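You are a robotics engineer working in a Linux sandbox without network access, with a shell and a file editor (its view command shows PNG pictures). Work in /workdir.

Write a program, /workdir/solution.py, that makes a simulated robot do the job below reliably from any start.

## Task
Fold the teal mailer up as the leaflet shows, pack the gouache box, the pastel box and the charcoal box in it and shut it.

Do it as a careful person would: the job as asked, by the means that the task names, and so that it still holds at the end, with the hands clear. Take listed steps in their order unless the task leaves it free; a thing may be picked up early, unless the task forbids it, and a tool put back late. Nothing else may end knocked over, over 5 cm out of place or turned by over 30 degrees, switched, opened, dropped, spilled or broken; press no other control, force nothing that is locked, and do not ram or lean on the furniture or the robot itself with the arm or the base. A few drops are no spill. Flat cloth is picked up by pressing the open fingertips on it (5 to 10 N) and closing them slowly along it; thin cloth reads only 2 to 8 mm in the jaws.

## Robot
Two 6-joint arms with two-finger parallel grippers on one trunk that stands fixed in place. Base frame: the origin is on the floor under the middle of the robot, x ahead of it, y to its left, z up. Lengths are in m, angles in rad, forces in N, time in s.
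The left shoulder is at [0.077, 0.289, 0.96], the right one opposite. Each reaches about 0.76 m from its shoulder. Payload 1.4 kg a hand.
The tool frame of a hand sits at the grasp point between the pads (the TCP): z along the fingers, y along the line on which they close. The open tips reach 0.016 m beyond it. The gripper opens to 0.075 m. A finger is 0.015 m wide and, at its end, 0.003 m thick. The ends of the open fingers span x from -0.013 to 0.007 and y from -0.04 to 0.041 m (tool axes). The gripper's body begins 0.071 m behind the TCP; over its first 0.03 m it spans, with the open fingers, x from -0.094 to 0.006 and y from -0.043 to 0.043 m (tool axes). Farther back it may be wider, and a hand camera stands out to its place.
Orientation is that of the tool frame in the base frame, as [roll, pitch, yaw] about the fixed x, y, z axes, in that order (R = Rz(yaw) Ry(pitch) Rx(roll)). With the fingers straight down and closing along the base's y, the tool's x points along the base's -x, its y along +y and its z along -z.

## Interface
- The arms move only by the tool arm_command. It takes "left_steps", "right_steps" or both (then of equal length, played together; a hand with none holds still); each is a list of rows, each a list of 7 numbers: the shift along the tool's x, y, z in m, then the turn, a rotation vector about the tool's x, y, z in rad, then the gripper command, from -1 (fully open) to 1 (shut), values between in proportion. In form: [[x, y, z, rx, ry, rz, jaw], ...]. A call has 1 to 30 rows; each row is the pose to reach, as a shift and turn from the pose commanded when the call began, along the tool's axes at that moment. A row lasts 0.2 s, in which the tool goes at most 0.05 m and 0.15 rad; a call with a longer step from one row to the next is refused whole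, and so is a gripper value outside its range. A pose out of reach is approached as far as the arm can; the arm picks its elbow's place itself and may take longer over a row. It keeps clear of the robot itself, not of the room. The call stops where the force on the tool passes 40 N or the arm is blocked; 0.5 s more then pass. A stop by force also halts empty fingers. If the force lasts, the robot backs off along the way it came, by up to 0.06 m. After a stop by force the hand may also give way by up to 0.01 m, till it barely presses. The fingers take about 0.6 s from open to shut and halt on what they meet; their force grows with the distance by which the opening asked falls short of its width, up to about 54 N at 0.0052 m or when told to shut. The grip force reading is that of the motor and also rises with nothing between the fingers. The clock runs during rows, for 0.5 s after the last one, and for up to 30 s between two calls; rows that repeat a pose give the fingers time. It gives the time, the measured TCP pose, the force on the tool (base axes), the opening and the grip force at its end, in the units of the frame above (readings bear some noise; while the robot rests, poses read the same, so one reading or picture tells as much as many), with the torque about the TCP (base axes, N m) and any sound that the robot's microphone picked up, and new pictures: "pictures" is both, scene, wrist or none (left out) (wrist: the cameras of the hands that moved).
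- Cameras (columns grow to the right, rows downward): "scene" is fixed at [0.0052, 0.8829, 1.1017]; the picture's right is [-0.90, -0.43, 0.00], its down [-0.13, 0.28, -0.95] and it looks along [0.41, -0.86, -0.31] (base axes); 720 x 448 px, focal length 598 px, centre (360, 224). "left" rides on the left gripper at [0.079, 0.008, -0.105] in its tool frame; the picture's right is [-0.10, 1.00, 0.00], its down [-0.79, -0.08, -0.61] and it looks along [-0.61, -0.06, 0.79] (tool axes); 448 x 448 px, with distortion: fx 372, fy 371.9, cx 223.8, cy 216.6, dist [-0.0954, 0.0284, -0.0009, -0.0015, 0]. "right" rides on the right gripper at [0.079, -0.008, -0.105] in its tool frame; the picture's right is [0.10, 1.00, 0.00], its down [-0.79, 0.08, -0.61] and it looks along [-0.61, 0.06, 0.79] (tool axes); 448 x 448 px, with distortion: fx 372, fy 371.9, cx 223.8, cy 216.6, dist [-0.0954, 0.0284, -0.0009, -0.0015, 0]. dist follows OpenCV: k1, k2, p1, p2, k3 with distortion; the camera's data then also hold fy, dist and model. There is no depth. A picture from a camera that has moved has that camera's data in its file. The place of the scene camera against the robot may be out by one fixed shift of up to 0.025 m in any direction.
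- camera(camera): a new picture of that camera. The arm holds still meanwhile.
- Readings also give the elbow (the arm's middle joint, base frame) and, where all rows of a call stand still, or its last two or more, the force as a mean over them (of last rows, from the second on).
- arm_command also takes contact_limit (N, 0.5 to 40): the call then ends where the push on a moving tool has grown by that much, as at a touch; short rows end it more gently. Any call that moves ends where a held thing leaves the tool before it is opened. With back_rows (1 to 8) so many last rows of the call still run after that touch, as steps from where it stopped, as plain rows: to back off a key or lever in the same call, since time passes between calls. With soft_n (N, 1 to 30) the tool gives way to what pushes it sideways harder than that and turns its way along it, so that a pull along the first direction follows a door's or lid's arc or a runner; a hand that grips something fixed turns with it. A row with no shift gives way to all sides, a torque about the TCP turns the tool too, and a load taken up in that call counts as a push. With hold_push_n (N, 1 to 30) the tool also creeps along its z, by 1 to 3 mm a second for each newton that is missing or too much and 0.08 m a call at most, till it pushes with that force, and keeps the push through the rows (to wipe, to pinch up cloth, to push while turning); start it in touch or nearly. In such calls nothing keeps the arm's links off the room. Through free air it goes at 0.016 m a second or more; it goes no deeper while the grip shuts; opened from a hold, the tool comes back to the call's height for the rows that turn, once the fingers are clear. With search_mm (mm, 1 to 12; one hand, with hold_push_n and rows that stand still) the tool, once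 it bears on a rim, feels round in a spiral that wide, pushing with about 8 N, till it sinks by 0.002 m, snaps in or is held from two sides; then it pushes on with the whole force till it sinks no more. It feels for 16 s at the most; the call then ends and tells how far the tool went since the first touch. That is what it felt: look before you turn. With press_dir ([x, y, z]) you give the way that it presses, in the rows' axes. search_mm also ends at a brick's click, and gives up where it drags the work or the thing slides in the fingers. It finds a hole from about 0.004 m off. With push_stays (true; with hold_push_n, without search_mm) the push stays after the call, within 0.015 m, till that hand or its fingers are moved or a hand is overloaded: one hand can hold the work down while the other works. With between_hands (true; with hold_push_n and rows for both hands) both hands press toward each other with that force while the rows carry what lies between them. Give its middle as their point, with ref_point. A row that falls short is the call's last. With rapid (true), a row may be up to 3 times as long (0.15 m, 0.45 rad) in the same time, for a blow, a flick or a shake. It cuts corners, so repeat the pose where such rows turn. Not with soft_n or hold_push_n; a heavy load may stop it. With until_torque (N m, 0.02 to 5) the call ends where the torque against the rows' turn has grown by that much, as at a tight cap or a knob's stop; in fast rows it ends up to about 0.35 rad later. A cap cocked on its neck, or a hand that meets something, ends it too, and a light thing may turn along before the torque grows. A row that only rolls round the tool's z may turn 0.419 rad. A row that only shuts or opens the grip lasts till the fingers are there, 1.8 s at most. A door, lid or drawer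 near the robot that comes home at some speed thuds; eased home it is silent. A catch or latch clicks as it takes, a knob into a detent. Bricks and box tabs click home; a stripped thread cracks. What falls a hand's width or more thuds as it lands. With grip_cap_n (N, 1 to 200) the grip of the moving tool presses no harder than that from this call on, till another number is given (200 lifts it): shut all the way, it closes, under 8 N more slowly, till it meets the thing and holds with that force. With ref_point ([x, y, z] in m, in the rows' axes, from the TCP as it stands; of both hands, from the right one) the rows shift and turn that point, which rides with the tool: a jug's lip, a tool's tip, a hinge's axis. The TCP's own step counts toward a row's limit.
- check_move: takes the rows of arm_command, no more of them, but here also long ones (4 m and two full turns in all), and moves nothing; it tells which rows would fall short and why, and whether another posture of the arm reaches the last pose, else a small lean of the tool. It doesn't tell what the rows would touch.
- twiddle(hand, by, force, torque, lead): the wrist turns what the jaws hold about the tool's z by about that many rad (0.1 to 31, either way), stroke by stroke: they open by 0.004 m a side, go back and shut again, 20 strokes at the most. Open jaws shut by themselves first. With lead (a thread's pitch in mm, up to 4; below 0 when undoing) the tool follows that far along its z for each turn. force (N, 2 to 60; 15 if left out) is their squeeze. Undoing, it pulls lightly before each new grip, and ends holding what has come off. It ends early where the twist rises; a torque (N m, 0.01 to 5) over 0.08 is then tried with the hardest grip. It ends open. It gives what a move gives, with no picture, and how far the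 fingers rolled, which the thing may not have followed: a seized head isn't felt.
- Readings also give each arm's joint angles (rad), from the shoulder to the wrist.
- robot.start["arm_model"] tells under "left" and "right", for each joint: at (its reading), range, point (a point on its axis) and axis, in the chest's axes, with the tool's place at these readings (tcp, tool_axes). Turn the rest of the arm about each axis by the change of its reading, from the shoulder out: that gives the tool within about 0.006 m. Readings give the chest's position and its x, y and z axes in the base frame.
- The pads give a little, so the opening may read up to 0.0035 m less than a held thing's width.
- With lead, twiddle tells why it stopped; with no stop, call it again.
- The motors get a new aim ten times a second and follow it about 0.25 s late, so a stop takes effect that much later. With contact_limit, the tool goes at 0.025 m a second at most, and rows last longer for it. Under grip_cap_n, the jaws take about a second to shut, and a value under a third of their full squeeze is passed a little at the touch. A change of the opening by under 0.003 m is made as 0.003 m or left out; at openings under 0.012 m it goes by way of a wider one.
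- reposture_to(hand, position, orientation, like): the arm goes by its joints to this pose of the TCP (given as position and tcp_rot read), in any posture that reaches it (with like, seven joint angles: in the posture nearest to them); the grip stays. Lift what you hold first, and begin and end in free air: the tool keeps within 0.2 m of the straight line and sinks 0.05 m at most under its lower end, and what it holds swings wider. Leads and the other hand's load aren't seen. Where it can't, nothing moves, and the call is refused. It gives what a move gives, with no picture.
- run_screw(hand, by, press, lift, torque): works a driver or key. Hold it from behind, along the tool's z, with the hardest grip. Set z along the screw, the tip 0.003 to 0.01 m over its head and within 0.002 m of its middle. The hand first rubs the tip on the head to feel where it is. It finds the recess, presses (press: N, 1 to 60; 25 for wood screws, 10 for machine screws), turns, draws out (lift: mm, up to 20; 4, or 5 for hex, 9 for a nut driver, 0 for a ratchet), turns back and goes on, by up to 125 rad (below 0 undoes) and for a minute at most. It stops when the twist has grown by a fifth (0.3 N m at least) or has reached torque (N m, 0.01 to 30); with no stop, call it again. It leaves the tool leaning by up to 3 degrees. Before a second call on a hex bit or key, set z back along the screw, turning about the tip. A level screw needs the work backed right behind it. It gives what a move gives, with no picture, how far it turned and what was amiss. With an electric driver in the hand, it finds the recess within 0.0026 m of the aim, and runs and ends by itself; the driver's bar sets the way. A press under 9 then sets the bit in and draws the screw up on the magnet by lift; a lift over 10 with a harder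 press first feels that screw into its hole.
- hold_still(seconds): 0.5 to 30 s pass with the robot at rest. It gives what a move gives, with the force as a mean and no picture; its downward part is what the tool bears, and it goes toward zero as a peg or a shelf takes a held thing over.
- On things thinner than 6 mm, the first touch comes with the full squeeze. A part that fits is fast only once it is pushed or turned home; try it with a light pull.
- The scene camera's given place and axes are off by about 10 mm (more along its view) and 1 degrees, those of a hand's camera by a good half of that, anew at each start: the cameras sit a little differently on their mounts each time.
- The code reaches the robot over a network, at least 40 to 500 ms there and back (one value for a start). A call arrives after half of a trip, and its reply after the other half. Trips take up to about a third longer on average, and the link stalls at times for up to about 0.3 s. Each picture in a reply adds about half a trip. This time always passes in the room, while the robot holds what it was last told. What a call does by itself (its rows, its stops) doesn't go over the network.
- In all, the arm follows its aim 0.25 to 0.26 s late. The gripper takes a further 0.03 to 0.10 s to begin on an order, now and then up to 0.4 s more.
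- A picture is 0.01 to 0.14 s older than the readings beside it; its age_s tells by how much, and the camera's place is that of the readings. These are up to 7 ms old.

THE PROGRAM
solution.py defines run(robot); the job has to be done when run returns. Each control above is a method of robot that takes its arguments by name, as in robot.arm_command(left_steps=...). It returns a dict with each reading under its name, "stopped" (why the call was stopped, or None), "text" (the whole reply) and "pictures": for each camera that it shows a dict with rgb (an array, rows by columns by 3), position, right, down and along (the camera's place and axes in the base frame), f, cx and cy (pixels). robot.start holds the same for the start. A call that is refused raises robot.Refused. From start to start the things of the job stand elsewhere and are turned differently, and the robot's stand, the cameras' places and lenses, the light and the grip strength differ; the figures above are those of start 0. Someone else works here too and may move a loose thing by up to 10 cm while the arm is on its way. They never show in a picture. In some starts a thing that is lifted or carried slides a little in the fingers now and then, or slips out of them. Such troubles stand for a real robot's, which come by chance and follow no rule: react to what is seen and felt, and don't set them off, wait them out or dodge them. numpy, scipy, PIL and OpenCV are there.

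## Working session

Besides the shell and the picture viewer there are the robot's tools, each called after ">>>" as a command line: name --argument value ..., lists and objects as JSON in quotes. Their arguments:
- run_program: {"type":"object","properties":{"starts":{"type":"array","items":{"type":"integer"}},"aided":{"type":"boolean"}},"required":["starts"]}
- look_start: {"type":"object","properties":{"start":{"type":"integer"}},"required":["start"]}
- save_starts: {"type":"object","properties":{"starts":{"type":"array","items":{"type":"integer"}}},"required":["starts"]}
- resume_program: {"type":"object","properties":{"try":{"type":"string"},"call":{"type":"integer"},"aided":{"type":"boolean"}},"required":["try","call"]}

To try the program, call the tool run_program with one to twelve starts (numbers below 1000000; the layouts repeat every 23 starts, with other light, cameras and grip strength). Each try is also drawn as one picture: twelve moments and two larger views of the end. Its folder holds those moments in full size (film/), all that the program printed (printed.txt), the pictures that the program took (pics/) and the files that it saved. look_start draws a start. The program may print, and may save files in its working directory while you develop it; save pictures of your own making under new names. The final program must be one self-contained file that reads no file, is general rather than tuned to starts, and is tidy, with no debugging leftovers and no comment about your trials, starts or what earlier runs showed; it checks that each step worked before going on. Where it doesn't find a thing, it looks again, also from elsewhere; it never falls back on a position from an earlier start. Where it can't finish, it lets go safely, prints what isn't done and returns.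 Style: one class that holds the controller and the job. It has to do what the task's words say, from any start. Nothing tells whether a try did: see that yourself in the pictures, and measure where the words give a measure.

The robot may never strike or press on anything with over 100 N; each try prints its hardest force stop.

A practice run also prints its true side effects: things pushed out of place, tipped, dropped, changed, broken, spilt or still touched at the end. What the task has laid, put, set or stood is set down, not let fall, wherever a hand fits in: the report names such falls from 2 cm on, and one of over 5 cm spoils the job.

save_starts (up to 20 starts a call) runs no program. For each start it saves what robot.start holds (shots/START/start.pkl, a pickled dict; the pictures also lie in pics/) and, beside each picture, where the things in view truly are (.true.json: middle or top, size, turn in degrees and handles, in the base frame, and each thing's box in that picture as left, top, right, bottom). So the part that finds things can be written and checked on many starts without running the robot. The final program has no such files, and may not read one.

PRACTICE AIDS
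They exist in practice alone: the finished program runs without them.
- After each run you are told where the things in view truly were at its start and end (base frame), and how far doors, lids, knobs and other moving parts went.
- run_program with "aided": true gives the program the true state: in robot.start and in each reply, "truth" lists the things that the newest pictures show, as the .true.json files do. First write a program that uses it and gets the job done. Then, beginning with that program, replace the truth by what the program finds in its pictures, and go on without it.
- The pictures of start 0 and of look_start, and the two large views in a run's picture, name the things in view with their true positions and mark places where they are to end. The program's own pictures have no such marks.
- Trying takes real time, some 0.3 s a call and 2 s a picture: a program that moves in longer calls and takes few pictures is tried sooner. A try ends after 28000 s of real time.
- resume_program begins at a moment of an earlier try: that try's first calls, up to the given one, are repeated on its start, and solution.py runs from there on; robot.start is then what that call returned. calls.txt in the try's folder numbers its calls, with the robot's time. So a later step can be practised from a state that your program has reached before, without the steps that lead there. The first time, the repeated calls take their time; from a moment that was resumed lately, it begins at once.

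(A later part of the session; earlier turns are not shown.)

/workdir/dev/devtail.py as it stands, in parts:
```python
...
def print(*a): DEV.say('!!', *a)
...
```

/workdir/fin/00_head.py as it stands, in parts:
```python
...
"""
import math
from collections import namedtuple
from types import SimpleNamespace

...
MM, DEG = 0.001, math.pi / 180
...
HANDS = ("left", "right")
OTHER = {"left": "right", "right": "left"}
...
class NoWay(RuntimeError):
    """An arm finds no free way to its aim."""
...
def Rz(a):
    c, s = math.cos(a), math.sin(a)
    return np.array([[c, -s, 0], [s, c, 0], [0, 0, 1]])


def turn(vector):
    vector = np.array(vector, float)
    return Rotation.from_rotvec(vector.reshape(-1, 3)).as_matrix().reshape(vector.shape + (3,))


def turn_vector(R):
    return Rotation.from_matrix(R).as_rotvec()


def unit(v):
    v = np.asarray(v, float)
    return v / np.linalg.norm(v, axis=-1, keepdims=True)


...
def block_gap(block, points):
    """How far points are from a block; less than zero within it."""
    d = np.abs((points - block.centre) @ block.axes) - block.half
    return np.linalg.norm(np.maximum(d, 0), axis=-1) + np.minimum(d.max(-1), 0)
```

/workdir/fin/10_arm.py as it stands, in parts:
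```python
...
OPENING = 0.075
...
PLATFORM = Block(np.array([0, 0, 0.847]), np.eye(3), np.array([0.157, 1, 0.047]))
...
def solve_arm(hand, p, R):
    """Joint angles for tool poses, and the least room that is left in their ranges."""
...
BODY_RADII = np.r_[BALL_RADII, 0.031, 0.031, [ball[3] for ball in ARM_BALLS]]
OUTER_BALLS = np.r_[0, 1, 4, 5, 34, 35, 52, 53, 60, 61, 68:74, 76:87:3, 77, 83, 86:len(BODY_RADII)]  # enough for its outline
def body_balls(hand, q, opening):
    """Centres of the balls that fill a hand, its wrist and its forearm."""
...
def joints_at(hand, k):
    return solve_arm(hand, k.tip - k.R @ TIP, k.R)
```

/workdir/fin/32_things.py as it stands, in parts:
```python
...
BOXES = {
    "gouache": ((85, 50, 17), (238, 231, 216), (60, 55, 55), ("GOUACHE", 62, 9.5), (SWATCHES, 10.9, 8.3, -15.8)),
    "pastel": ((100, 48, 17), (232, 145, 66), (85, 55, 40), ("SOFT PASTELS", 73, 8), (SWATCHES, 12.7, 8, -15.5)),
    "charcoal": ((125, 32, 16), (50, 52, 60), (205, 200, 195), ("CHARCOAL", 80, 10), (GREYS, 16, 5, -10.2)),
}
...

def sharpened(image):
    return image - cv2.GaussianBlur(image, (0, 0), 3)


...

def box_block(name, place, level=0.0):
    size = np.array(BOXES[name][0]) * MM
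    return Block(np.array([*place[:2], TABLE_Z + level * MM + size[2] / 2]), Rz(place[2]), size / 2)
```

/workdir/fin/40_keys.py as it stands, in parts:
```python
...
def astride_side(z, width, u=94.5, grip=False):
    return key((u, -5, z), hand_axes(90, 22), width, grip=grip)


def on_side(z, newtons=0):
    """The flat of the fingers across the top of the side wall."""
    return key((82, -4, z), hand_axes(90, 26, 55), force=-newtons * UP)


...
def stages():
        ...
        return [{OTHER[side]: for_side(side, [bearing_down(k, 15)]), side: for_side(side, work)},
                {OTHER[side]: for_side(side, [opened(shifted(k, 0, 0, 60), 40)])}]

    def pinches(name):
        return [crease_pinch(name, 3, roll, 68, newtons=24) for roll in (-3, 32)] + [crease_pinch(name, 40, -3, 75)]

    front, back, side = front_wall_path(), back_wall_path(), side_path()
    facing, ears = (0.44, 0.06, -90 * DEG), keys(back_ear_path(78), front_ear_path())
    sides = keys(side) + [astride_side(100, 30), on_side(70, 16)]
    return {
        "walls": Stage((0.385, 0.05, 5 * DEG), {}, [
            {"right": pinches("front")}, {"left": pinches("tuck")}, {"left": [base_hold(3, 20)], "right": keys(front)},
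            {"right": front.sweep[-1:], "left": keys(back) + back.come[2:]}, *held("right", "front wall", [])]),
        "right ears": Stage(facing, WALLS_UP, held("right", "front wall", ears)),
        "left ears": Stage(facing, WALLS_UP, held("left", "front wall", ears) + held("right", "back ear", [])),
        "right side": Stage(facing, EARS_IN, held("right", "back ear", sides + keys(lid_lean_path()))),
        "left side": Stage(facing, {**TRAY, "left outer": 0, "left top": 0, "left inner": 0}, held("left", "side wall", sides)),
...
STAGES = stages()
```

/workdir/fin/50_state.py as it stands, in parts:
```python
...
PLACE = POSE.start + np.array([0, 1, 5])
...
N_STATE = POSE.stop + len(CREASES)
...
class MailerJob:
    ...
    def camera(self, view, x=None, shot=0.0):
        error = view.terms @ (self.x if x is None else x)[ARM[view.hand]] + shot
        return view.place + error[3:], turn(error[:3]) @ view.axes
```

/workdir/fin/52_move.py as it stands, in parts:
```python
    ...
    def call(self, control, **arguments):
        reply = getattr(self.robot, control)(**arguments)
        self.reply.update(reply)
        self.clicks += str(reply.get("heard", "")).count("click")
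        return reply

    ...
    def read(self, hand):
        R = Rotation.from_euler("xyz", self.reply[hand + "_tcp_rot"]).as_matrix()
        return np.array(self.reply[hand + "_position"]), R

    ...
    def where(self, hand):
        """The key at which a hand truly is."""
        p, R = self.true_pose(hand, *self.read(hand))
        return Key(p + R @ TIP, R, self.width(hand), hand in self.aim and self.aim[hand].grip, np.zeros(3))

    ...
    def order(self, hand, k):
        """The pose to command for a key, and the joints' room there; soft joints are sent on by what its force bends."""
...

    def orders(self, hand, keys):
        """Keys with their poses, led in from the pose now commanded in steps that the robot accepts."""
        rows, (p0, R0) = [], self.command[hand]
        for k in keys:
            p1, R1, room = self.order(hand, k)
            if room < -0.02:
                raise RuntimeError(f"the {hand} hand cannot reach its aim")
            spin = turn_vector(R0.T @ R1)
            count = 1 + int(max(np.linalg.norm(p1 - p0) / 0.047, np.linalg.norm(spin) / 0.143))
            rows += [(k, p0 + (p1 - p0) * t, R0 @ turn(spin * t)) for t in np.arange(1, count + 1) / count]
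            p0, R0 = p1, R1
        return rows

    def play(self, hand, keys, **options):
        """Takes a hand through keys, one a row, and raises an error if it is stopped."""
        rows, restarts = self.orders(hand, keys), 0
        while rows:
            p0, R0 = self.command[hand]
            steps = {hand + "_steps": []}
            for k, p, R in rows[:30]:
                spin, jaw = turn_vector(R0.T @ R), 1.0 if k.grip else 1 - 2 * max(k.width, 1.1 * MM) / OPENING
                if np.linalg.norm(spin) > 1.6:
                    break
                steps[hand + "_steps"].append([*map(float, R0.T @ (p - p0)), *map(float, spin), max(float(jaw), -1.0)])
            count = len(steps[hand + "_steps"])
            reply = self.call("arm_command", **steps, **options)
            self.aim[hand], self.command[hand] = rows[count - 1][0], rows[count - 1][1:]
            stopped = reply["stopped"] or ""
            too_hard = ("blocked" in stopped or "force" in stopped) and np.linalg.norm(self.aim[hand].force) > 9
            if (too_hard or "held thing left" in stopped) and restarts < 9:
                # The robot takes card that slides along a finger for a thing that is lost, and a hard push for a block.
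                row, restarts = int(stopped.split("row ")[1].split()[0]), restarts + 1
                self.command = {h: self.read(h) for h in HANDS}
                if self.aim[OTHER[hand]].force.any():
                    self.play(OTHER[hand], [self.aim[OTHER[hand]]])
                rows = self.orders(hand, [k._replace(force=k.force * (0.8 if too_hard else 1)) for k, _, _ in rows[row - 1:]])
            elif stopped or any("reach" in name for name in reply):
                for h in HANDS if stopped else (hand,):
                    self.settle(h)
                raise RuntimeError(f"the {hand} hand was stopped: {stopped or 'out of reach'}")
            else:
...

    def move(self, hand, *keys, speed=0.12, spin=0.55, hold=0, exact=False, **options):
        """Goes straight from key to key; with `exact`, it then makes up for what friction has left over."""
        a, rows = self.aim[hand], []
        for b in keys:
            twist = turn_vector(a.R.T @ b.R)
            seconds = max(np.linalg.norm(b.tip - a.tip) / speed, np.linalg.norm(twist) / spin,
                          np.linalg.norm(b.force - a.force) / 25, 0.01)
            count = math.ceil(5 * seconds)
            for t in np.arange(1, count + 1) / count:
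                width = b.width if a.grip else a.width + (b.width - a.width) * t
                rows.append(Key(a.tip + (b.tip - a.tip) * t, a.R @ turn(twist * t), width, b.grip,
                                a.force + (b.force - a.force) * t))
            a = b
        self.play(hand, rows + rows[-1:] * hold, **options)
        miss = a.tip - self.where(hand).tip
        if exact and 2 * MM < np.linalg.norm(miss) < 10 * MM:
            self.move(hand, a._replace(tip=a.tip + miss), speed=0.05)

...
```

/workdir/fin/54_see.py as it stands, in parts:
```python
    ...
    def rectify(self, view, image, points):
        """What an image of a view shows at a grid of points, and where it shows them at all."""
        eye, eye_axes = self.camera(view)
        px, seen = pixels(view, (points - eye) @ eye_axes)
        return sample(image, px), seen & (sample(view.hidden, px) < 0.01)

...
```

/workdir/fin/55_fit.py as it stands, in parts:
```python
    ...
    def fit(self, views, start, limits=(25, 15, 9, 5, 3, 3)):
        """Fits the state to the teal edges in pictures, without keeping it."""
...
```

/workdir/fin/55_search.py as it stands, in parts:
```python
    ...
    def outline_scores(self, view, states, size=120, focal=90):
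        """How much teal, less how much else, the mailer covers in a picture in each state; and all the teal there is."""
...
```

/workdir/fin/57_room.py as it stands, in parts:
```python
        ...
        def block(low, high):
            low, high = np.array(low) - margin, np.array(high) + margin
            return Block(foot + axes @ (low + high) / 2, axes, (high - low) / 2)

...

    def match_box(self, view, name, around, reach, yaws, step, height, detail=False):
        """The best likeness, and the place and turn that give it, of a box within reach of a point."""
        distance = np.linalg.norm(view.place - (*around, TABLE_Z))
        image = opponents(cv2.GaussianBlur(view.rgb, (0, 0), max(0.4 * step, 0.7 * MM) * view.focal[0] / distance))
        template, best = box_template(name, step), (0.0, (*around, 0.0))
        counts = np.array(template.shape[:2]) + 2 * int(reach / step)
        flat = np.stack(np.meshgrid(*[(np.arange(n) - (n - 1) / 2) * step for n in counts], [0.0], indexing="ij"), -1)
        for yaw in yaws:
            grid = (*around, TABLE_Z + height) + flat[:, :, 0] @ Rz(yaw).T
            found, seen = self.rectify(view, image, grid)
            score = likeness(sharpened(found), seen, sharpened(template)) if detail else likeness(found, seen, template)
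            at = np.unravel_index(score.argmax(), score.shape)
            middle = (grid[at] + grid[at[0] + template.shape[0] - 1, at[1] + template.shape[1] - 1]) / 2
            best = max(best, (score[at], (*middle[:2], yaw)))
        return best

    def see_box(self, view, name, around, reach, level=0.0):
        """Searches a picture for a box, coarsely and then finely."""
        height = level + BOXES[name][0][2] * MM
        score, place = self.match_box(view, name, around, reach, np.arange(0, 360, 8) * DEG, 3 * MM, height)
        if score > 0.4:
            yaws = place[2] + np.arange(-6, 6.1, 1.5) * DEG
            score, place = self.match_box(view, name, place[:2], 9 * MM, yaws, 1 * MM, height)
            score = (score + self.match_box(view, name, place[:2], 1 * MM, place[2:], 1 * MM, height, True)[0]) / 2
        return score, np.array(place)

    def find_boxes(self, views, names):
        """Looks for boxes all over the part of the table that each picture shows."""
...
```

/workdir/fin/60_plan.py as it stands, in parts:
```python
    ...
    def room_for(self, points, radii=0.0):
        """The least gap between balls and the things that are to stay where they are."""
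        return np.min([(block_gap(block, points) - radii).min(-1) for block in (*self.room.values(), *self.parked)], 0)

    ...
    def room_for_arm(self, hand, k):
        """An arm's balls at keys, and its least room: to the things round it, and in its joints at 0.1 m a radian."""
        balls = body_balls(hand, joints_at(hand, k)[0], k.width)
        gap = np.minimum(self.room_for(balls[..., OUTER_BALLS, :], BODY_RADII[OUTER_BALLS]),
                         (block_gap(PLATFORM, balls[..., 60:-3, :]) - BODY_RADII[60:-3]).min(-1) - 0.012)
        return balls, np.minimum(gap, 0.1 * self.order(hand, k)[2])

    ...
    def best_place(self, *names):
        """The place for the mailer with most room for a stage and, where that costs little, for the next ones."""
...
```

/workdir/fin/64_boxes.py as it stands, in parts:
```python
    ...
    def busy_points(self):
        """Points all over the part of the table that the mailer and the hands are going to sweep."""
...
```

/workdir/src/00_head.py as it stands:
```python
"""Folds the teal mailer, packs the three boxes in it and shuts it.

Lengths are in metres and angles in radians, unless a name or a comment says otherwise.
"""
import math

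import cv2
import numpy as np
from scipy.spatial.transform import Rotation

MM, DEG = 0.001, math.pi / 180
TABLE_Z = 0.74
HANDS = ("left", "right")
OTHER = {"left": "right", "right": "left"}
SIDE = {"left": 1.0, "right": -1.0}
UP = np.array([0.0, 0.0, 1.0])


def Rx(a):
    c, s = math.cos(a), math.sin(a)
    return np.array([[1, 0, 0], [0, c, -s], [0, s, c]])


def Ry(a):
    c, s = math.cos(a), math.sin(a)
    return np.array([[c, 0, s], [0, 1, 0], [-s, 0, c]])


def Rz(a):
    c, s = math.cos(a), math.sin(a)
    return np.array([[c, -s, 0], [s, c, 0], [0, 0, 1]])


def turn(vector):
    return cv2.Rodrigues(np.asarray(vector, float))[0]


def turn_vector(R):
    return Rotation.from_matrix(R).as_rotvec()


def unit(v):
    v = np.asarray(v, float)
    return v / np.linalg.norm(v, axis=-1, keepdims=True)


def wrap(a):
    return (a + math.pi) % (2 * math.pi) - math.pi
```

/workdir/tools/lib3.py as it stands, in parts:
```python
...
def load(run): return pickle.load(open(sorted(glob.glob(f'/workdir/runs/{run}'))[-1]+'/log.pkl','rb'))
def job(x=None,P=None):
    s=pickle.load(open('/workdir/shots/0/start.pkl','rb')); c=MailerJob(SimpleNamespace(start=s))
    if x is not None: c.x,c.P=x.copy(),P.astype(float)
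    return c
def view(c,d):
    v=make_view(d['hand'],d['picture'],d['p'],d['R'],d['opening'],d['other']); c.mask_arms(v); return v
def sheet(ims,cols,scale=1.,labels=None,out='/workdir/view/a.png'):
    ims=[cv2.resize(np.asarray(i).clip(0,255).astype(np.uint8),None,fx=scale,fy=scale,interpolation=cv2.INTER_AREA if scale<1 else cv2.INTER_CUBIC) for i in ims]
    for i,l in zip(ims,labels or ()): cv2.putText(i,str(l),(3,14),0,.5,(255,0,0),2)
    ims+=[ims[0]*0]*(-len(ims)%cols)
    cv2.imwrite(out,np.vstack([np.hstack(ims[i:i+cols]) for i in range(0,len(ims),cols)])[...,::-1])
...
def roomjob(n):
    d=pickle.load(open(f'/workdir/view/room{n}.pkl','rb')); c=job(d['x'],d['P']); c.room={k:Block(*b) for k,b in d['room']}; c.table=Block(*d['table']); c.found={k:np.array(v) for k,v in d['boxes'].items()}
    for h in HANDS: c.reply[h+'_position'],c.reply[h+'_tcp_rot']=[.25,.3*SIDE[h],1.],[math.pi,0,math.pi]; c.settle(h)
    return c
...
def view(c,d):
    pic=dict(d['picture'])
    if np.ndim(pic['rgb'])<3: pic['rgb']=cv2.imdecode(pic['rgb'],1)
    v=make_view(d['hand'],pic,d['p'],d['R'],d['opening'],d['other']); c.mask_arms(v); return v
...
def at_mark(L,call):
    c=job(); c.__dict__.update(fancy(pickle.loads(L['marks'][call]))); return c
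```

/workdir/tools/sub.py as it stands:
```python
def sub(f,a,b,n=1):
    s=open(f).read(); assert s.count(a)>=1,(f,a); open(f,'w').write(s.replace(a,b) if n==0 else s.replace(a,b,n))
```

```bash
cd /workdir && cat > /tmp/e.py <<'EOF'
exec(open('tools/sub.py').read())
s=open('fin/52_move.py').read()
i,j=s.index('    def orders('),s.index('    def move(')
s=s[:i]+'''    def orders(self, hand, keys):
        """Keys with their poses, led in from the pose now commanded in steps that the robot accepts."""
        rows, (p0, R0) = [], self.command[hand]
        for k in keys:
            p1, R1, _ = self.order(hand, k)
            spin = turn_vector(R0.T @ R1)
            count = 1 + int(max(np.linalg.norm(p1 - p0) / 0.047, np.linalg.norm(spin) / 0.143))
            rows += [(k, p0 + (p1 - p0) * t, R0 @ turn(spin * t)) for t in np.arange(1, count + 1) / count]
            p0, R0 = p1, R1
        return rows

    def steps(self, hand, rows):
        """As many of the first rows as one call takes, in the form that the robot wants."""
        (p0, R0), steps = self.command[hand], []
        for k, p, R in rows[:30]:
            spin, jaw = turn_vector(R0.T @ R), 1.0 if k.grip else 1 - 2 * max(k.width, 1.1 * MM) / OPENING
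            if np.linalg.norm(spin) > 1.6:
                break
            steps.append([*map(float, R0.T @ (p - p0)), *map(float, spin), max(float(jaw), -1.0)])
        return steps

    def play(self, hand, keys, **options):
        """Takes a hand through keys, one a row; where it cannot press so hard, it goes on with less force."""
        rows, restarts = self.orders(hand, keys), 0
        while rows:
            steps = self.steps(hand, rows)
            force, done = max(np.linalg.norm(k.force) for k, _, _ in rows[:len(steps)]), 0
            if any("fall short" in name for name in self.robot.check_move(**{hand + "_steps": steps})):
                if force < 2:
                    raise NoWay(f"the {hand} hand cannot reach its aim")
                trouble, ease = "it cannot press there", 0.8
            else:
                trouble = self.call("arm_command", **{hand + "_steps": steps}, **options)["stopped"]
                self.aim[hand], self.command[hand] = rows[len(steps) - 1][0], rows[len(steps) - 1][1:]
                if not trouble:
                    rows = rows[len(steps):]
                    continue
                # The robot takes card that slides along a finger for a thing that is lost, and a hard push for a block.
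                ease = 1.0 if "held thing left" in trouble else 0.8 * (force > 9)
                done = int((re.findall(r"row (\\d+)", trouble) or [1])[0]) - 1
                self.command = {h: self.read(h) for h in HANDS}
                if ease and self.aim[OTHER[hand]].force.any():
                    self.play(OTHER[hand], [self.aim[OTHER[hand]]])
            restarts += 1
            if not ease or restarts > 9:
                self.aim = {h: self.where(h) for h in HANDS}
                raise RuntimeError(f"the {hand} hand was stopped: {trouble}")
            rows = self.orders(hand, [k._replace(force=k.force * ease) for k, _, _ in rows[done:]])

'''+s[j:]
open('fin/52_move.py','w').write(s)
sub('fin/00_head.py','import math\n','import math\nimport re\n')
sub('fin/60_plan.py','''        balls = body_balls(hand, joints_at(hand, k)[0], k.width)
        gap = np.minimum(self.room_for(balls[..., OUTER_BALLS, :], BODY_RADII[OUTER_BALLS]),
                         (block_gap(PLATFORM, balls[..., 60:-3, :]) - BODY_RADII[60:-3]).min(-1) - 0.012)
        return balls, np.minimum(gap, 0.1 * self.order(hand, k)[2])''','''        p, R, room = self.order(hand, k)
        balls, sent = (body_balls(hand, q, k.width) for q in (joints_at(hand, k)[0], solve_arm(hand, p, R)[0]))
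        gap = np.minimum(self.room_for(balls[..., OUTER_BALLS, :], BODY_RADII[OUTER_BALLS]),
                         (block_gap(PLATFORM, sent[..., 60:-3, :]) - BODY_RADII[60:-3]).min(-1) - 0.014)
        return balls, np.minimum(gap, 0.1 * room)''')
sub('fin/40_keys.py','[astride_side(100, 30), on_side(70, 16)]','[astride_side(100, 30), on_side(70, 18)]')
EOF
python3 /tmp/e.py; cat > /tmp/t.py <<'EOF'
import sys; sys.path.insert(0,'/workdir/tools'); from top2 import *
ims=[]
L=load('065_start15')
for m in (72,271):
    c=at_mark(L,m); B=c.busy_points(); c.boxes={k:box_block(k,p) for k,p in c.boxes.items()}; ims.append(top(c,[c.x[PLACE],c.places['walls'],c.places['right side']],B[::3]))
for n in (5,10,21):
    c=roomjob(n); c.boxes=dict(c.found); c.places={name: c.best_place(*list(STAGES)[n:n + (3 if 0 < n < 8 else 1)]) for n, name in enumerate(STAGES)}
    B=c.busy_points(); c.boxes={k:box_block(k,p) for k,p in c.boxes.items()}; ims.append(top(c,[c.x[PLACE],c.places['walls'],c.places['right side']],B[::3]))
ims.append(cv2.resize(cv2.imread('/workdir/runs/065_start15/pics/'+sorted(os.listdir('/workdir/runs/065_start15/pics'))[0])[...,::-1],(480,330)))
f=sorted(glob.glob('/workdir/runs/065_start15/film/*')); ims[-1]=cv2.resize(cv2.imread(f[3])[...,::-1],(480,330))
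sheet(ims,3,1,labels=['15 start','15 cleared',5,10,21,''])
EOF
python3 /tmp/t.py
```

```text
Traceback (most recent call last):
  File "/tmp/t.py", line 9, in <module>
    ims.append(cv2.resize(cv2.imread('/workdir/runs/065_start15/pics/'+sorted(os.listdir('/workdir/runs/065_start15/pics'))[0])[...,::-1],(480,330)))
                          ~~~~~~~~~~~~~~~~~~~~~~~~~~~~~~~~~~~~~~~~~~~~~~~~~~~~~~~~~~~~~~~~~~~~~~~~~~~~~~~~~~~~~~~~~~~~~~~~~~~~~^^^^^^^^^^
TypeError: 'NoneType' object is not subscriptable
```

View /workdir/view/a.png

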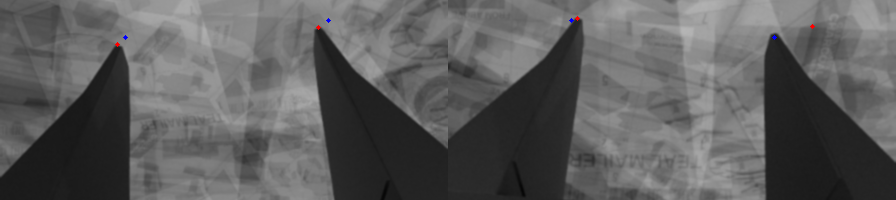

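```bash
cd /workdir && sed -i '/^ims.append(cv2.resize/d; s/ims\[-1\]=\(cv2.resize.*\)$/ims.append(\1)/' /tmp/t.py && python3 /tmp/t.py && echo ok
```

```text
ok
```

View /workdir/view/a.png

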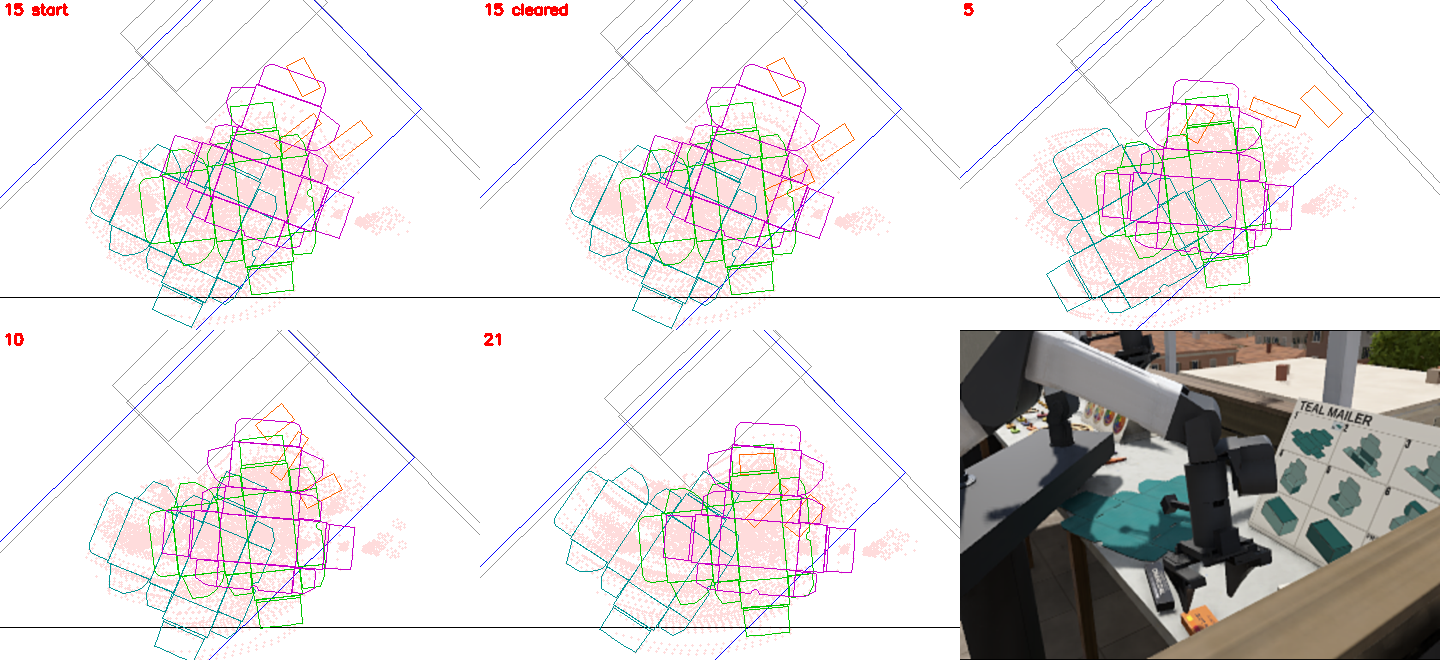

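```bash
cd /workdir; cat > /tmp/t.py <<'EOF'
exec(open('/workdir/tools/lib3.py').read())
ims=[];lab=[]
for r,ns in (('065_start15',(37,40)),('065_start3',(33,37)),('065_start17',(36,51))):
    L=load(r); c=job()
    for n in ns: ims.append(view(c,L['views'][n]).rgb); lab.append(f'{r[9:]} {n}')
sheet(ims,6,.5,lab)
EOF
python3 /tmp/t.py
```

```text
(no output)
```

View /workdir/view/a.png

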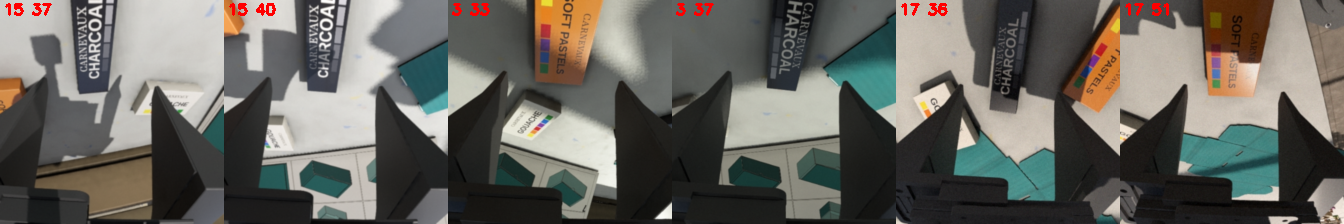

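```bash
cd /workdir && cat > tools/bx.py <<'EOF'
exec(open('/workdir/tools/lib3.py').read())
import re
rows=[]
for d in sorted(glob.glob(f'/workdir/runs/{sys.argv[1]}_start*')):
    if '17' in d[-2:] and sys.argv[1]=='065': continue
    L=pickle.load(open(d+'/log.pkl','rb')); ms=sorted(L['marks'])
    for name,n,s in re.findall(r'   (\w+) #(\d+) s(0\.\d+)',open(d+'/log.txt').read()):
        D=L['views'][int(n)]; m=max(x for x in ms if x<=D['call'])
        if float(s)>.7 and int(n)%4: continue
        c=at_mark(L,m); v=view(c,D); eye,A=c.camera(v); sight=A@unit((0,-.15,1)); p=eye+sight*(.757-eye[2])/sight[2]
        r={b:c.see_box(v,b,p[:2],.11)[0] for b in BOXES}; others=[b for b in BOXES if b!=name]
        rows.append((float(s),r[name],min(r[b] for b in others),max([r[b] for b in others if b in c.boxes and np.linalg.norm(c.boxes[b][:2]-p[:2])>.25] or [0])))
R=np.array(rows); low=R[:,0]<.62
print('failed before',np.sort(R[low,1]).round(2)); print('good before',np.sort(R[~low,1]).round(2)[:12]); print('absent',np.sort(R[:,3]).round(2)[-10:])
EOF
cat > /tmp/e.py <<'EOF'
exec(open('tools/sub.py').read())
s=open('fin/32_things.py').read()
i,j=s.index('def sharpened'),s.index('def box_block')
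s=s[:i]+'''def fine_detail(image, seen, size):
    """An image less its blur, which takes out most of a shadow."""
    weight = seen.astype(np.float32)
    blur = cv2.GaussianBlur(image * weight[..., None], (0, 0), size) / (cv2.GaussianBlur(weight, (0, 0), size) + 1e-4)[..., None]
    detail = image - blur
    return np.tanh(detail / 0.35) * weight[..., None]


def likeness(image, seen, template, size):
    """How like the template each part of an image is, in pattern and in contrast; 1 at the most."""
    whole = np.ones(template.shape[:2], np.float32)
    image, pattern = fine_detail(image, seen, size), fine_detail(template, whole, size)
    inner = np.pad(whole[size // 2:-(size // 2), size // 2:-(size // 2)], size // 2)
    shared, own, expected, share = (cv2.matchTemplate(a.astype(np.float32), b, cv2.TM_CCORR) for a, b in (
        (image, pattern * inner[..., None]), ((image ** 2).sum(2), inner), (seen, (pattern ** 2).sum(2) * inner), (seen, whole / whole.sum())))
    return np.where(share > 0.65, 2 * shared / (own + expected + 1e-3), 0)


'''+s[j:]
open('fin/32_things.py','w').write(s)
sub('fin/57_room.py','step, height, detail=False):','step, height):')
sub('fin/57_room.py','''            found, seen = self.rectify(view, image, grid)
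            score = likeness(sharpened(found), seen, sharpened(template)) if detail else likeness(found, seen, template)
''','''            score = likeness(*self.rectify(view, image, grid), template, max(2, round(4 * MM / step)))
''')
sub('fin/57_room.py','''            score = (score + self.match_box(view, name, place[:2], 1 * MM, place[2:], 1 * MM, height, True)[0]) / 2
''','')
sub('fin/57_room.py','np.arange(0, 360, 8) * DEG, 3 * MM, height)\n        if score > 0.4:','np.arange(0, 360, 6) * DEG, 2.5 * MM, height)\n        if score > 0.3:')
EOF
cp fin/32_things.py /tmp/32.bak; cp fin/57_room.py /tmp/57.bak; python3 /tmp/e.py; time python3 tools/bx.py 065
```

```text
failed before [0.2  0.21 0.24 0.25 0.32 0.38 0.38 0.42 0.45 0.48 0.53 0.61 0.69 0.7  0.7  0.73 0.73 0.74 0.75 0.75 0.75 0.76 0.76 0.78 0.81 0.87 0.87]
good before [0.63 0.7  0.71 0.72 0.74 0.74 0.75 0.75 0.75 0.75 0.75 0.76]
absent [0.34 0.43 0.43 0.43 0.44 0.47 0.47 0.47 0.51 0.56]
real	0m49.490s
user	0m48.831s
sys	0m0.737s
```

```bash
cd /workdir && sed -i "s/^        rows.append(/        if r[name]<.62: ims.append(v.rgb); lab.append(f'{d[-2:]} {n} {name[0]} {r[name]:.2f}')\n        rows.append(/; s/^rows=\[\]/rows=[];ims=[];lab=[]/" tools/bx.py && echo "sheet(ims,6,.45,lab)" >> tools/bx.py && python3 tools/bx.py 065 >/dev/null && echo ok
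```

```text
ok
```

View /workdir/view/a.png

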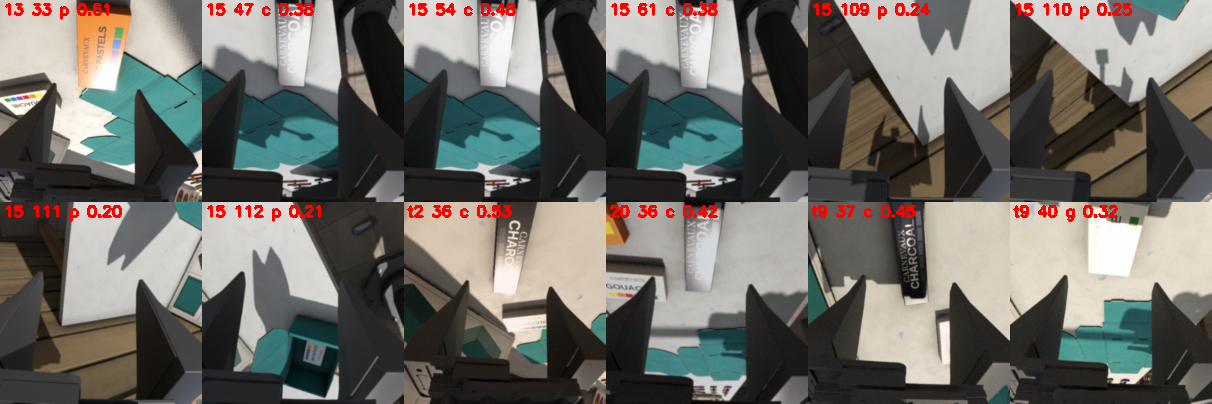

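```bash
cd /workdir && cat > /tmp/e.py <<'EOF'
exec(open('tools/sub.py').read())
sub('fin/32_things.py','2 * shared / (own + expected + 1e-3), 0)','(1.4 + 0.6 * share) * shared / (own + expected + 1e-3), 0)')
EOF
python3 /tmp/e.py; cat > tools/bx2.py <<'EOF'
exec(open('/workdir/tools/lib3.py').read())
for r in sys.argv[1:]:
    L=load(r); m=min(L['marks']); c=at_mark(L,m); old=dict(c.boxes); c.boxes={}; V=[view(c,d) for d in L['views'] if d['call']<=m]; t=time.time()
    S=c.find_boxes(V,list(BOXES)); s=r[9:]
    for n in BOXES:
        good=sorted([round(float(a),2) for a,p in S[n] if np.linalg.norm((p-old[n])[:2])<.02])[::-1]; bad=max([a for a,p in S[n] if np.linalg.norm((p-old[n])[:2])>=.02] or [0])
        s+=f' {n[0]}{good[:2]}/{bad:.2f}'
    print(s,f'{time.time()-t:.0f}s')
EOF
python3 tools/bx2.py 065_start0 065_start2 065_start3 065_start9 & python3 tools/bx2.py 065_start13 065_start15 065_start20 057_start1; wait
```

```text
13 g[0.93, 0.91]/0.50 p[0.9, 0.84]/0.55 c[0.83, 0.8]/0.42 79s
15 g[0.74, 0.71]/0.52 p[0.89, 0.87]/0.49 c[0.76, 0.75]/0.47 80s
20 g[0.89, 0.86]/0.43 p[0.87, 0.84]/0.58 c[0.85, 0.78]/0.50 82s
1 g[0.89, 0.89]/0.52 p[0.88, 0.86]/0.53 c[0.81, 0.78]/0.44 77s
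0 g[0.9, 0.88]/0.55 p[0.86, 0.85]/0.54 c[0.84, 0.69]/0.46 79s
2 g[0.92, 0.91]/0.50 p[0.87, 0.86]/0.53 c[0.85, 0.79]/0.45 93s
3 g[0.88, 0.87]/0.40 p[0.88, 0.84]/0.57 c[0.82, 0.69]/0.45 85s
9 g[0.91, 0.85]/0.39 p[0.9, 0.88]/0.56 c[0.82, 0.81]/0.48 75s
```

```bash
cd /workdir && cat > tools/lk4.py <<'EOF'
exec(open('/workdir/tools/lib3.py').read())
rng=np.random.default_rng(0); rows=[]
for r in sys.argv[1:]:
  L=load(r)
  for k,e in enumerate(L['looks']):
    c=job(e['x'],e['P']); V=[view(c,L['views'][i]) for i in e['views'][-3:]]; X=np.tile(c.x,(4,1))
    for n,d in enumerate((.015,.03,.08)): X[n+1,PLACE]+=Rz(rng.uniform(0,7))[:,0]*d
    S=[c.outline_scores(v,X) for v in V]; cover=sum(s for s,_ in S)/sum(t for _,t in S)
    f=c.fit(V,c.x,(3,)); c.x=X[2]; c.P=c.P+np.diag(np.isin(np.arange(N_STATE),PLACE)*9e-6); g=c.fit(V,X[2],(7,4,3,3))
    rows.append([*cover,len(f.matched)/len(f.expected),len(g.matched)/max(len(g.expected),1),len(f.matched)])
    if cover[0]<.7: print(r,k,e['step'],np.round(rows[-1],2))
print(np.percentile(rows,(0,5,25,50,75,95,100),0).round(2))
EOF
python3 tools/lk4.py 065_start0 065_start2 065_start3 065_start13 065_start15 065_start9
```

```text
065_start0 18 take_hold right front rim [  0.64   0.42   0.33  -0.48   0.41   0.04 128.  ]
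065_start0 19 carry left 2 [  0.67   0.51   0.32   0.32   0.42   0.02 119.  ]
[[  0.64   0.42   0.32  -0.48   0.28   0.    62.  ]
 [  0.78   0.65   0.47   0.13   0.39   0.   106.6 ]
 [  0.94   0.83   0.69   0.4    0.48   0.01 146.  ]
 [  0.96   0.87   0.76   0.54   0.55   0.02 196.  ]
 [  0.97   0.89   0.81   0.61   0.66   0.06 247.5 ]
 [  0.98   0.93   0.88   0.73   0.75   0.13 340.7 ]
 [  0.99   0.97   0.92   0.84   0.87   0.2  439.  ]]
```

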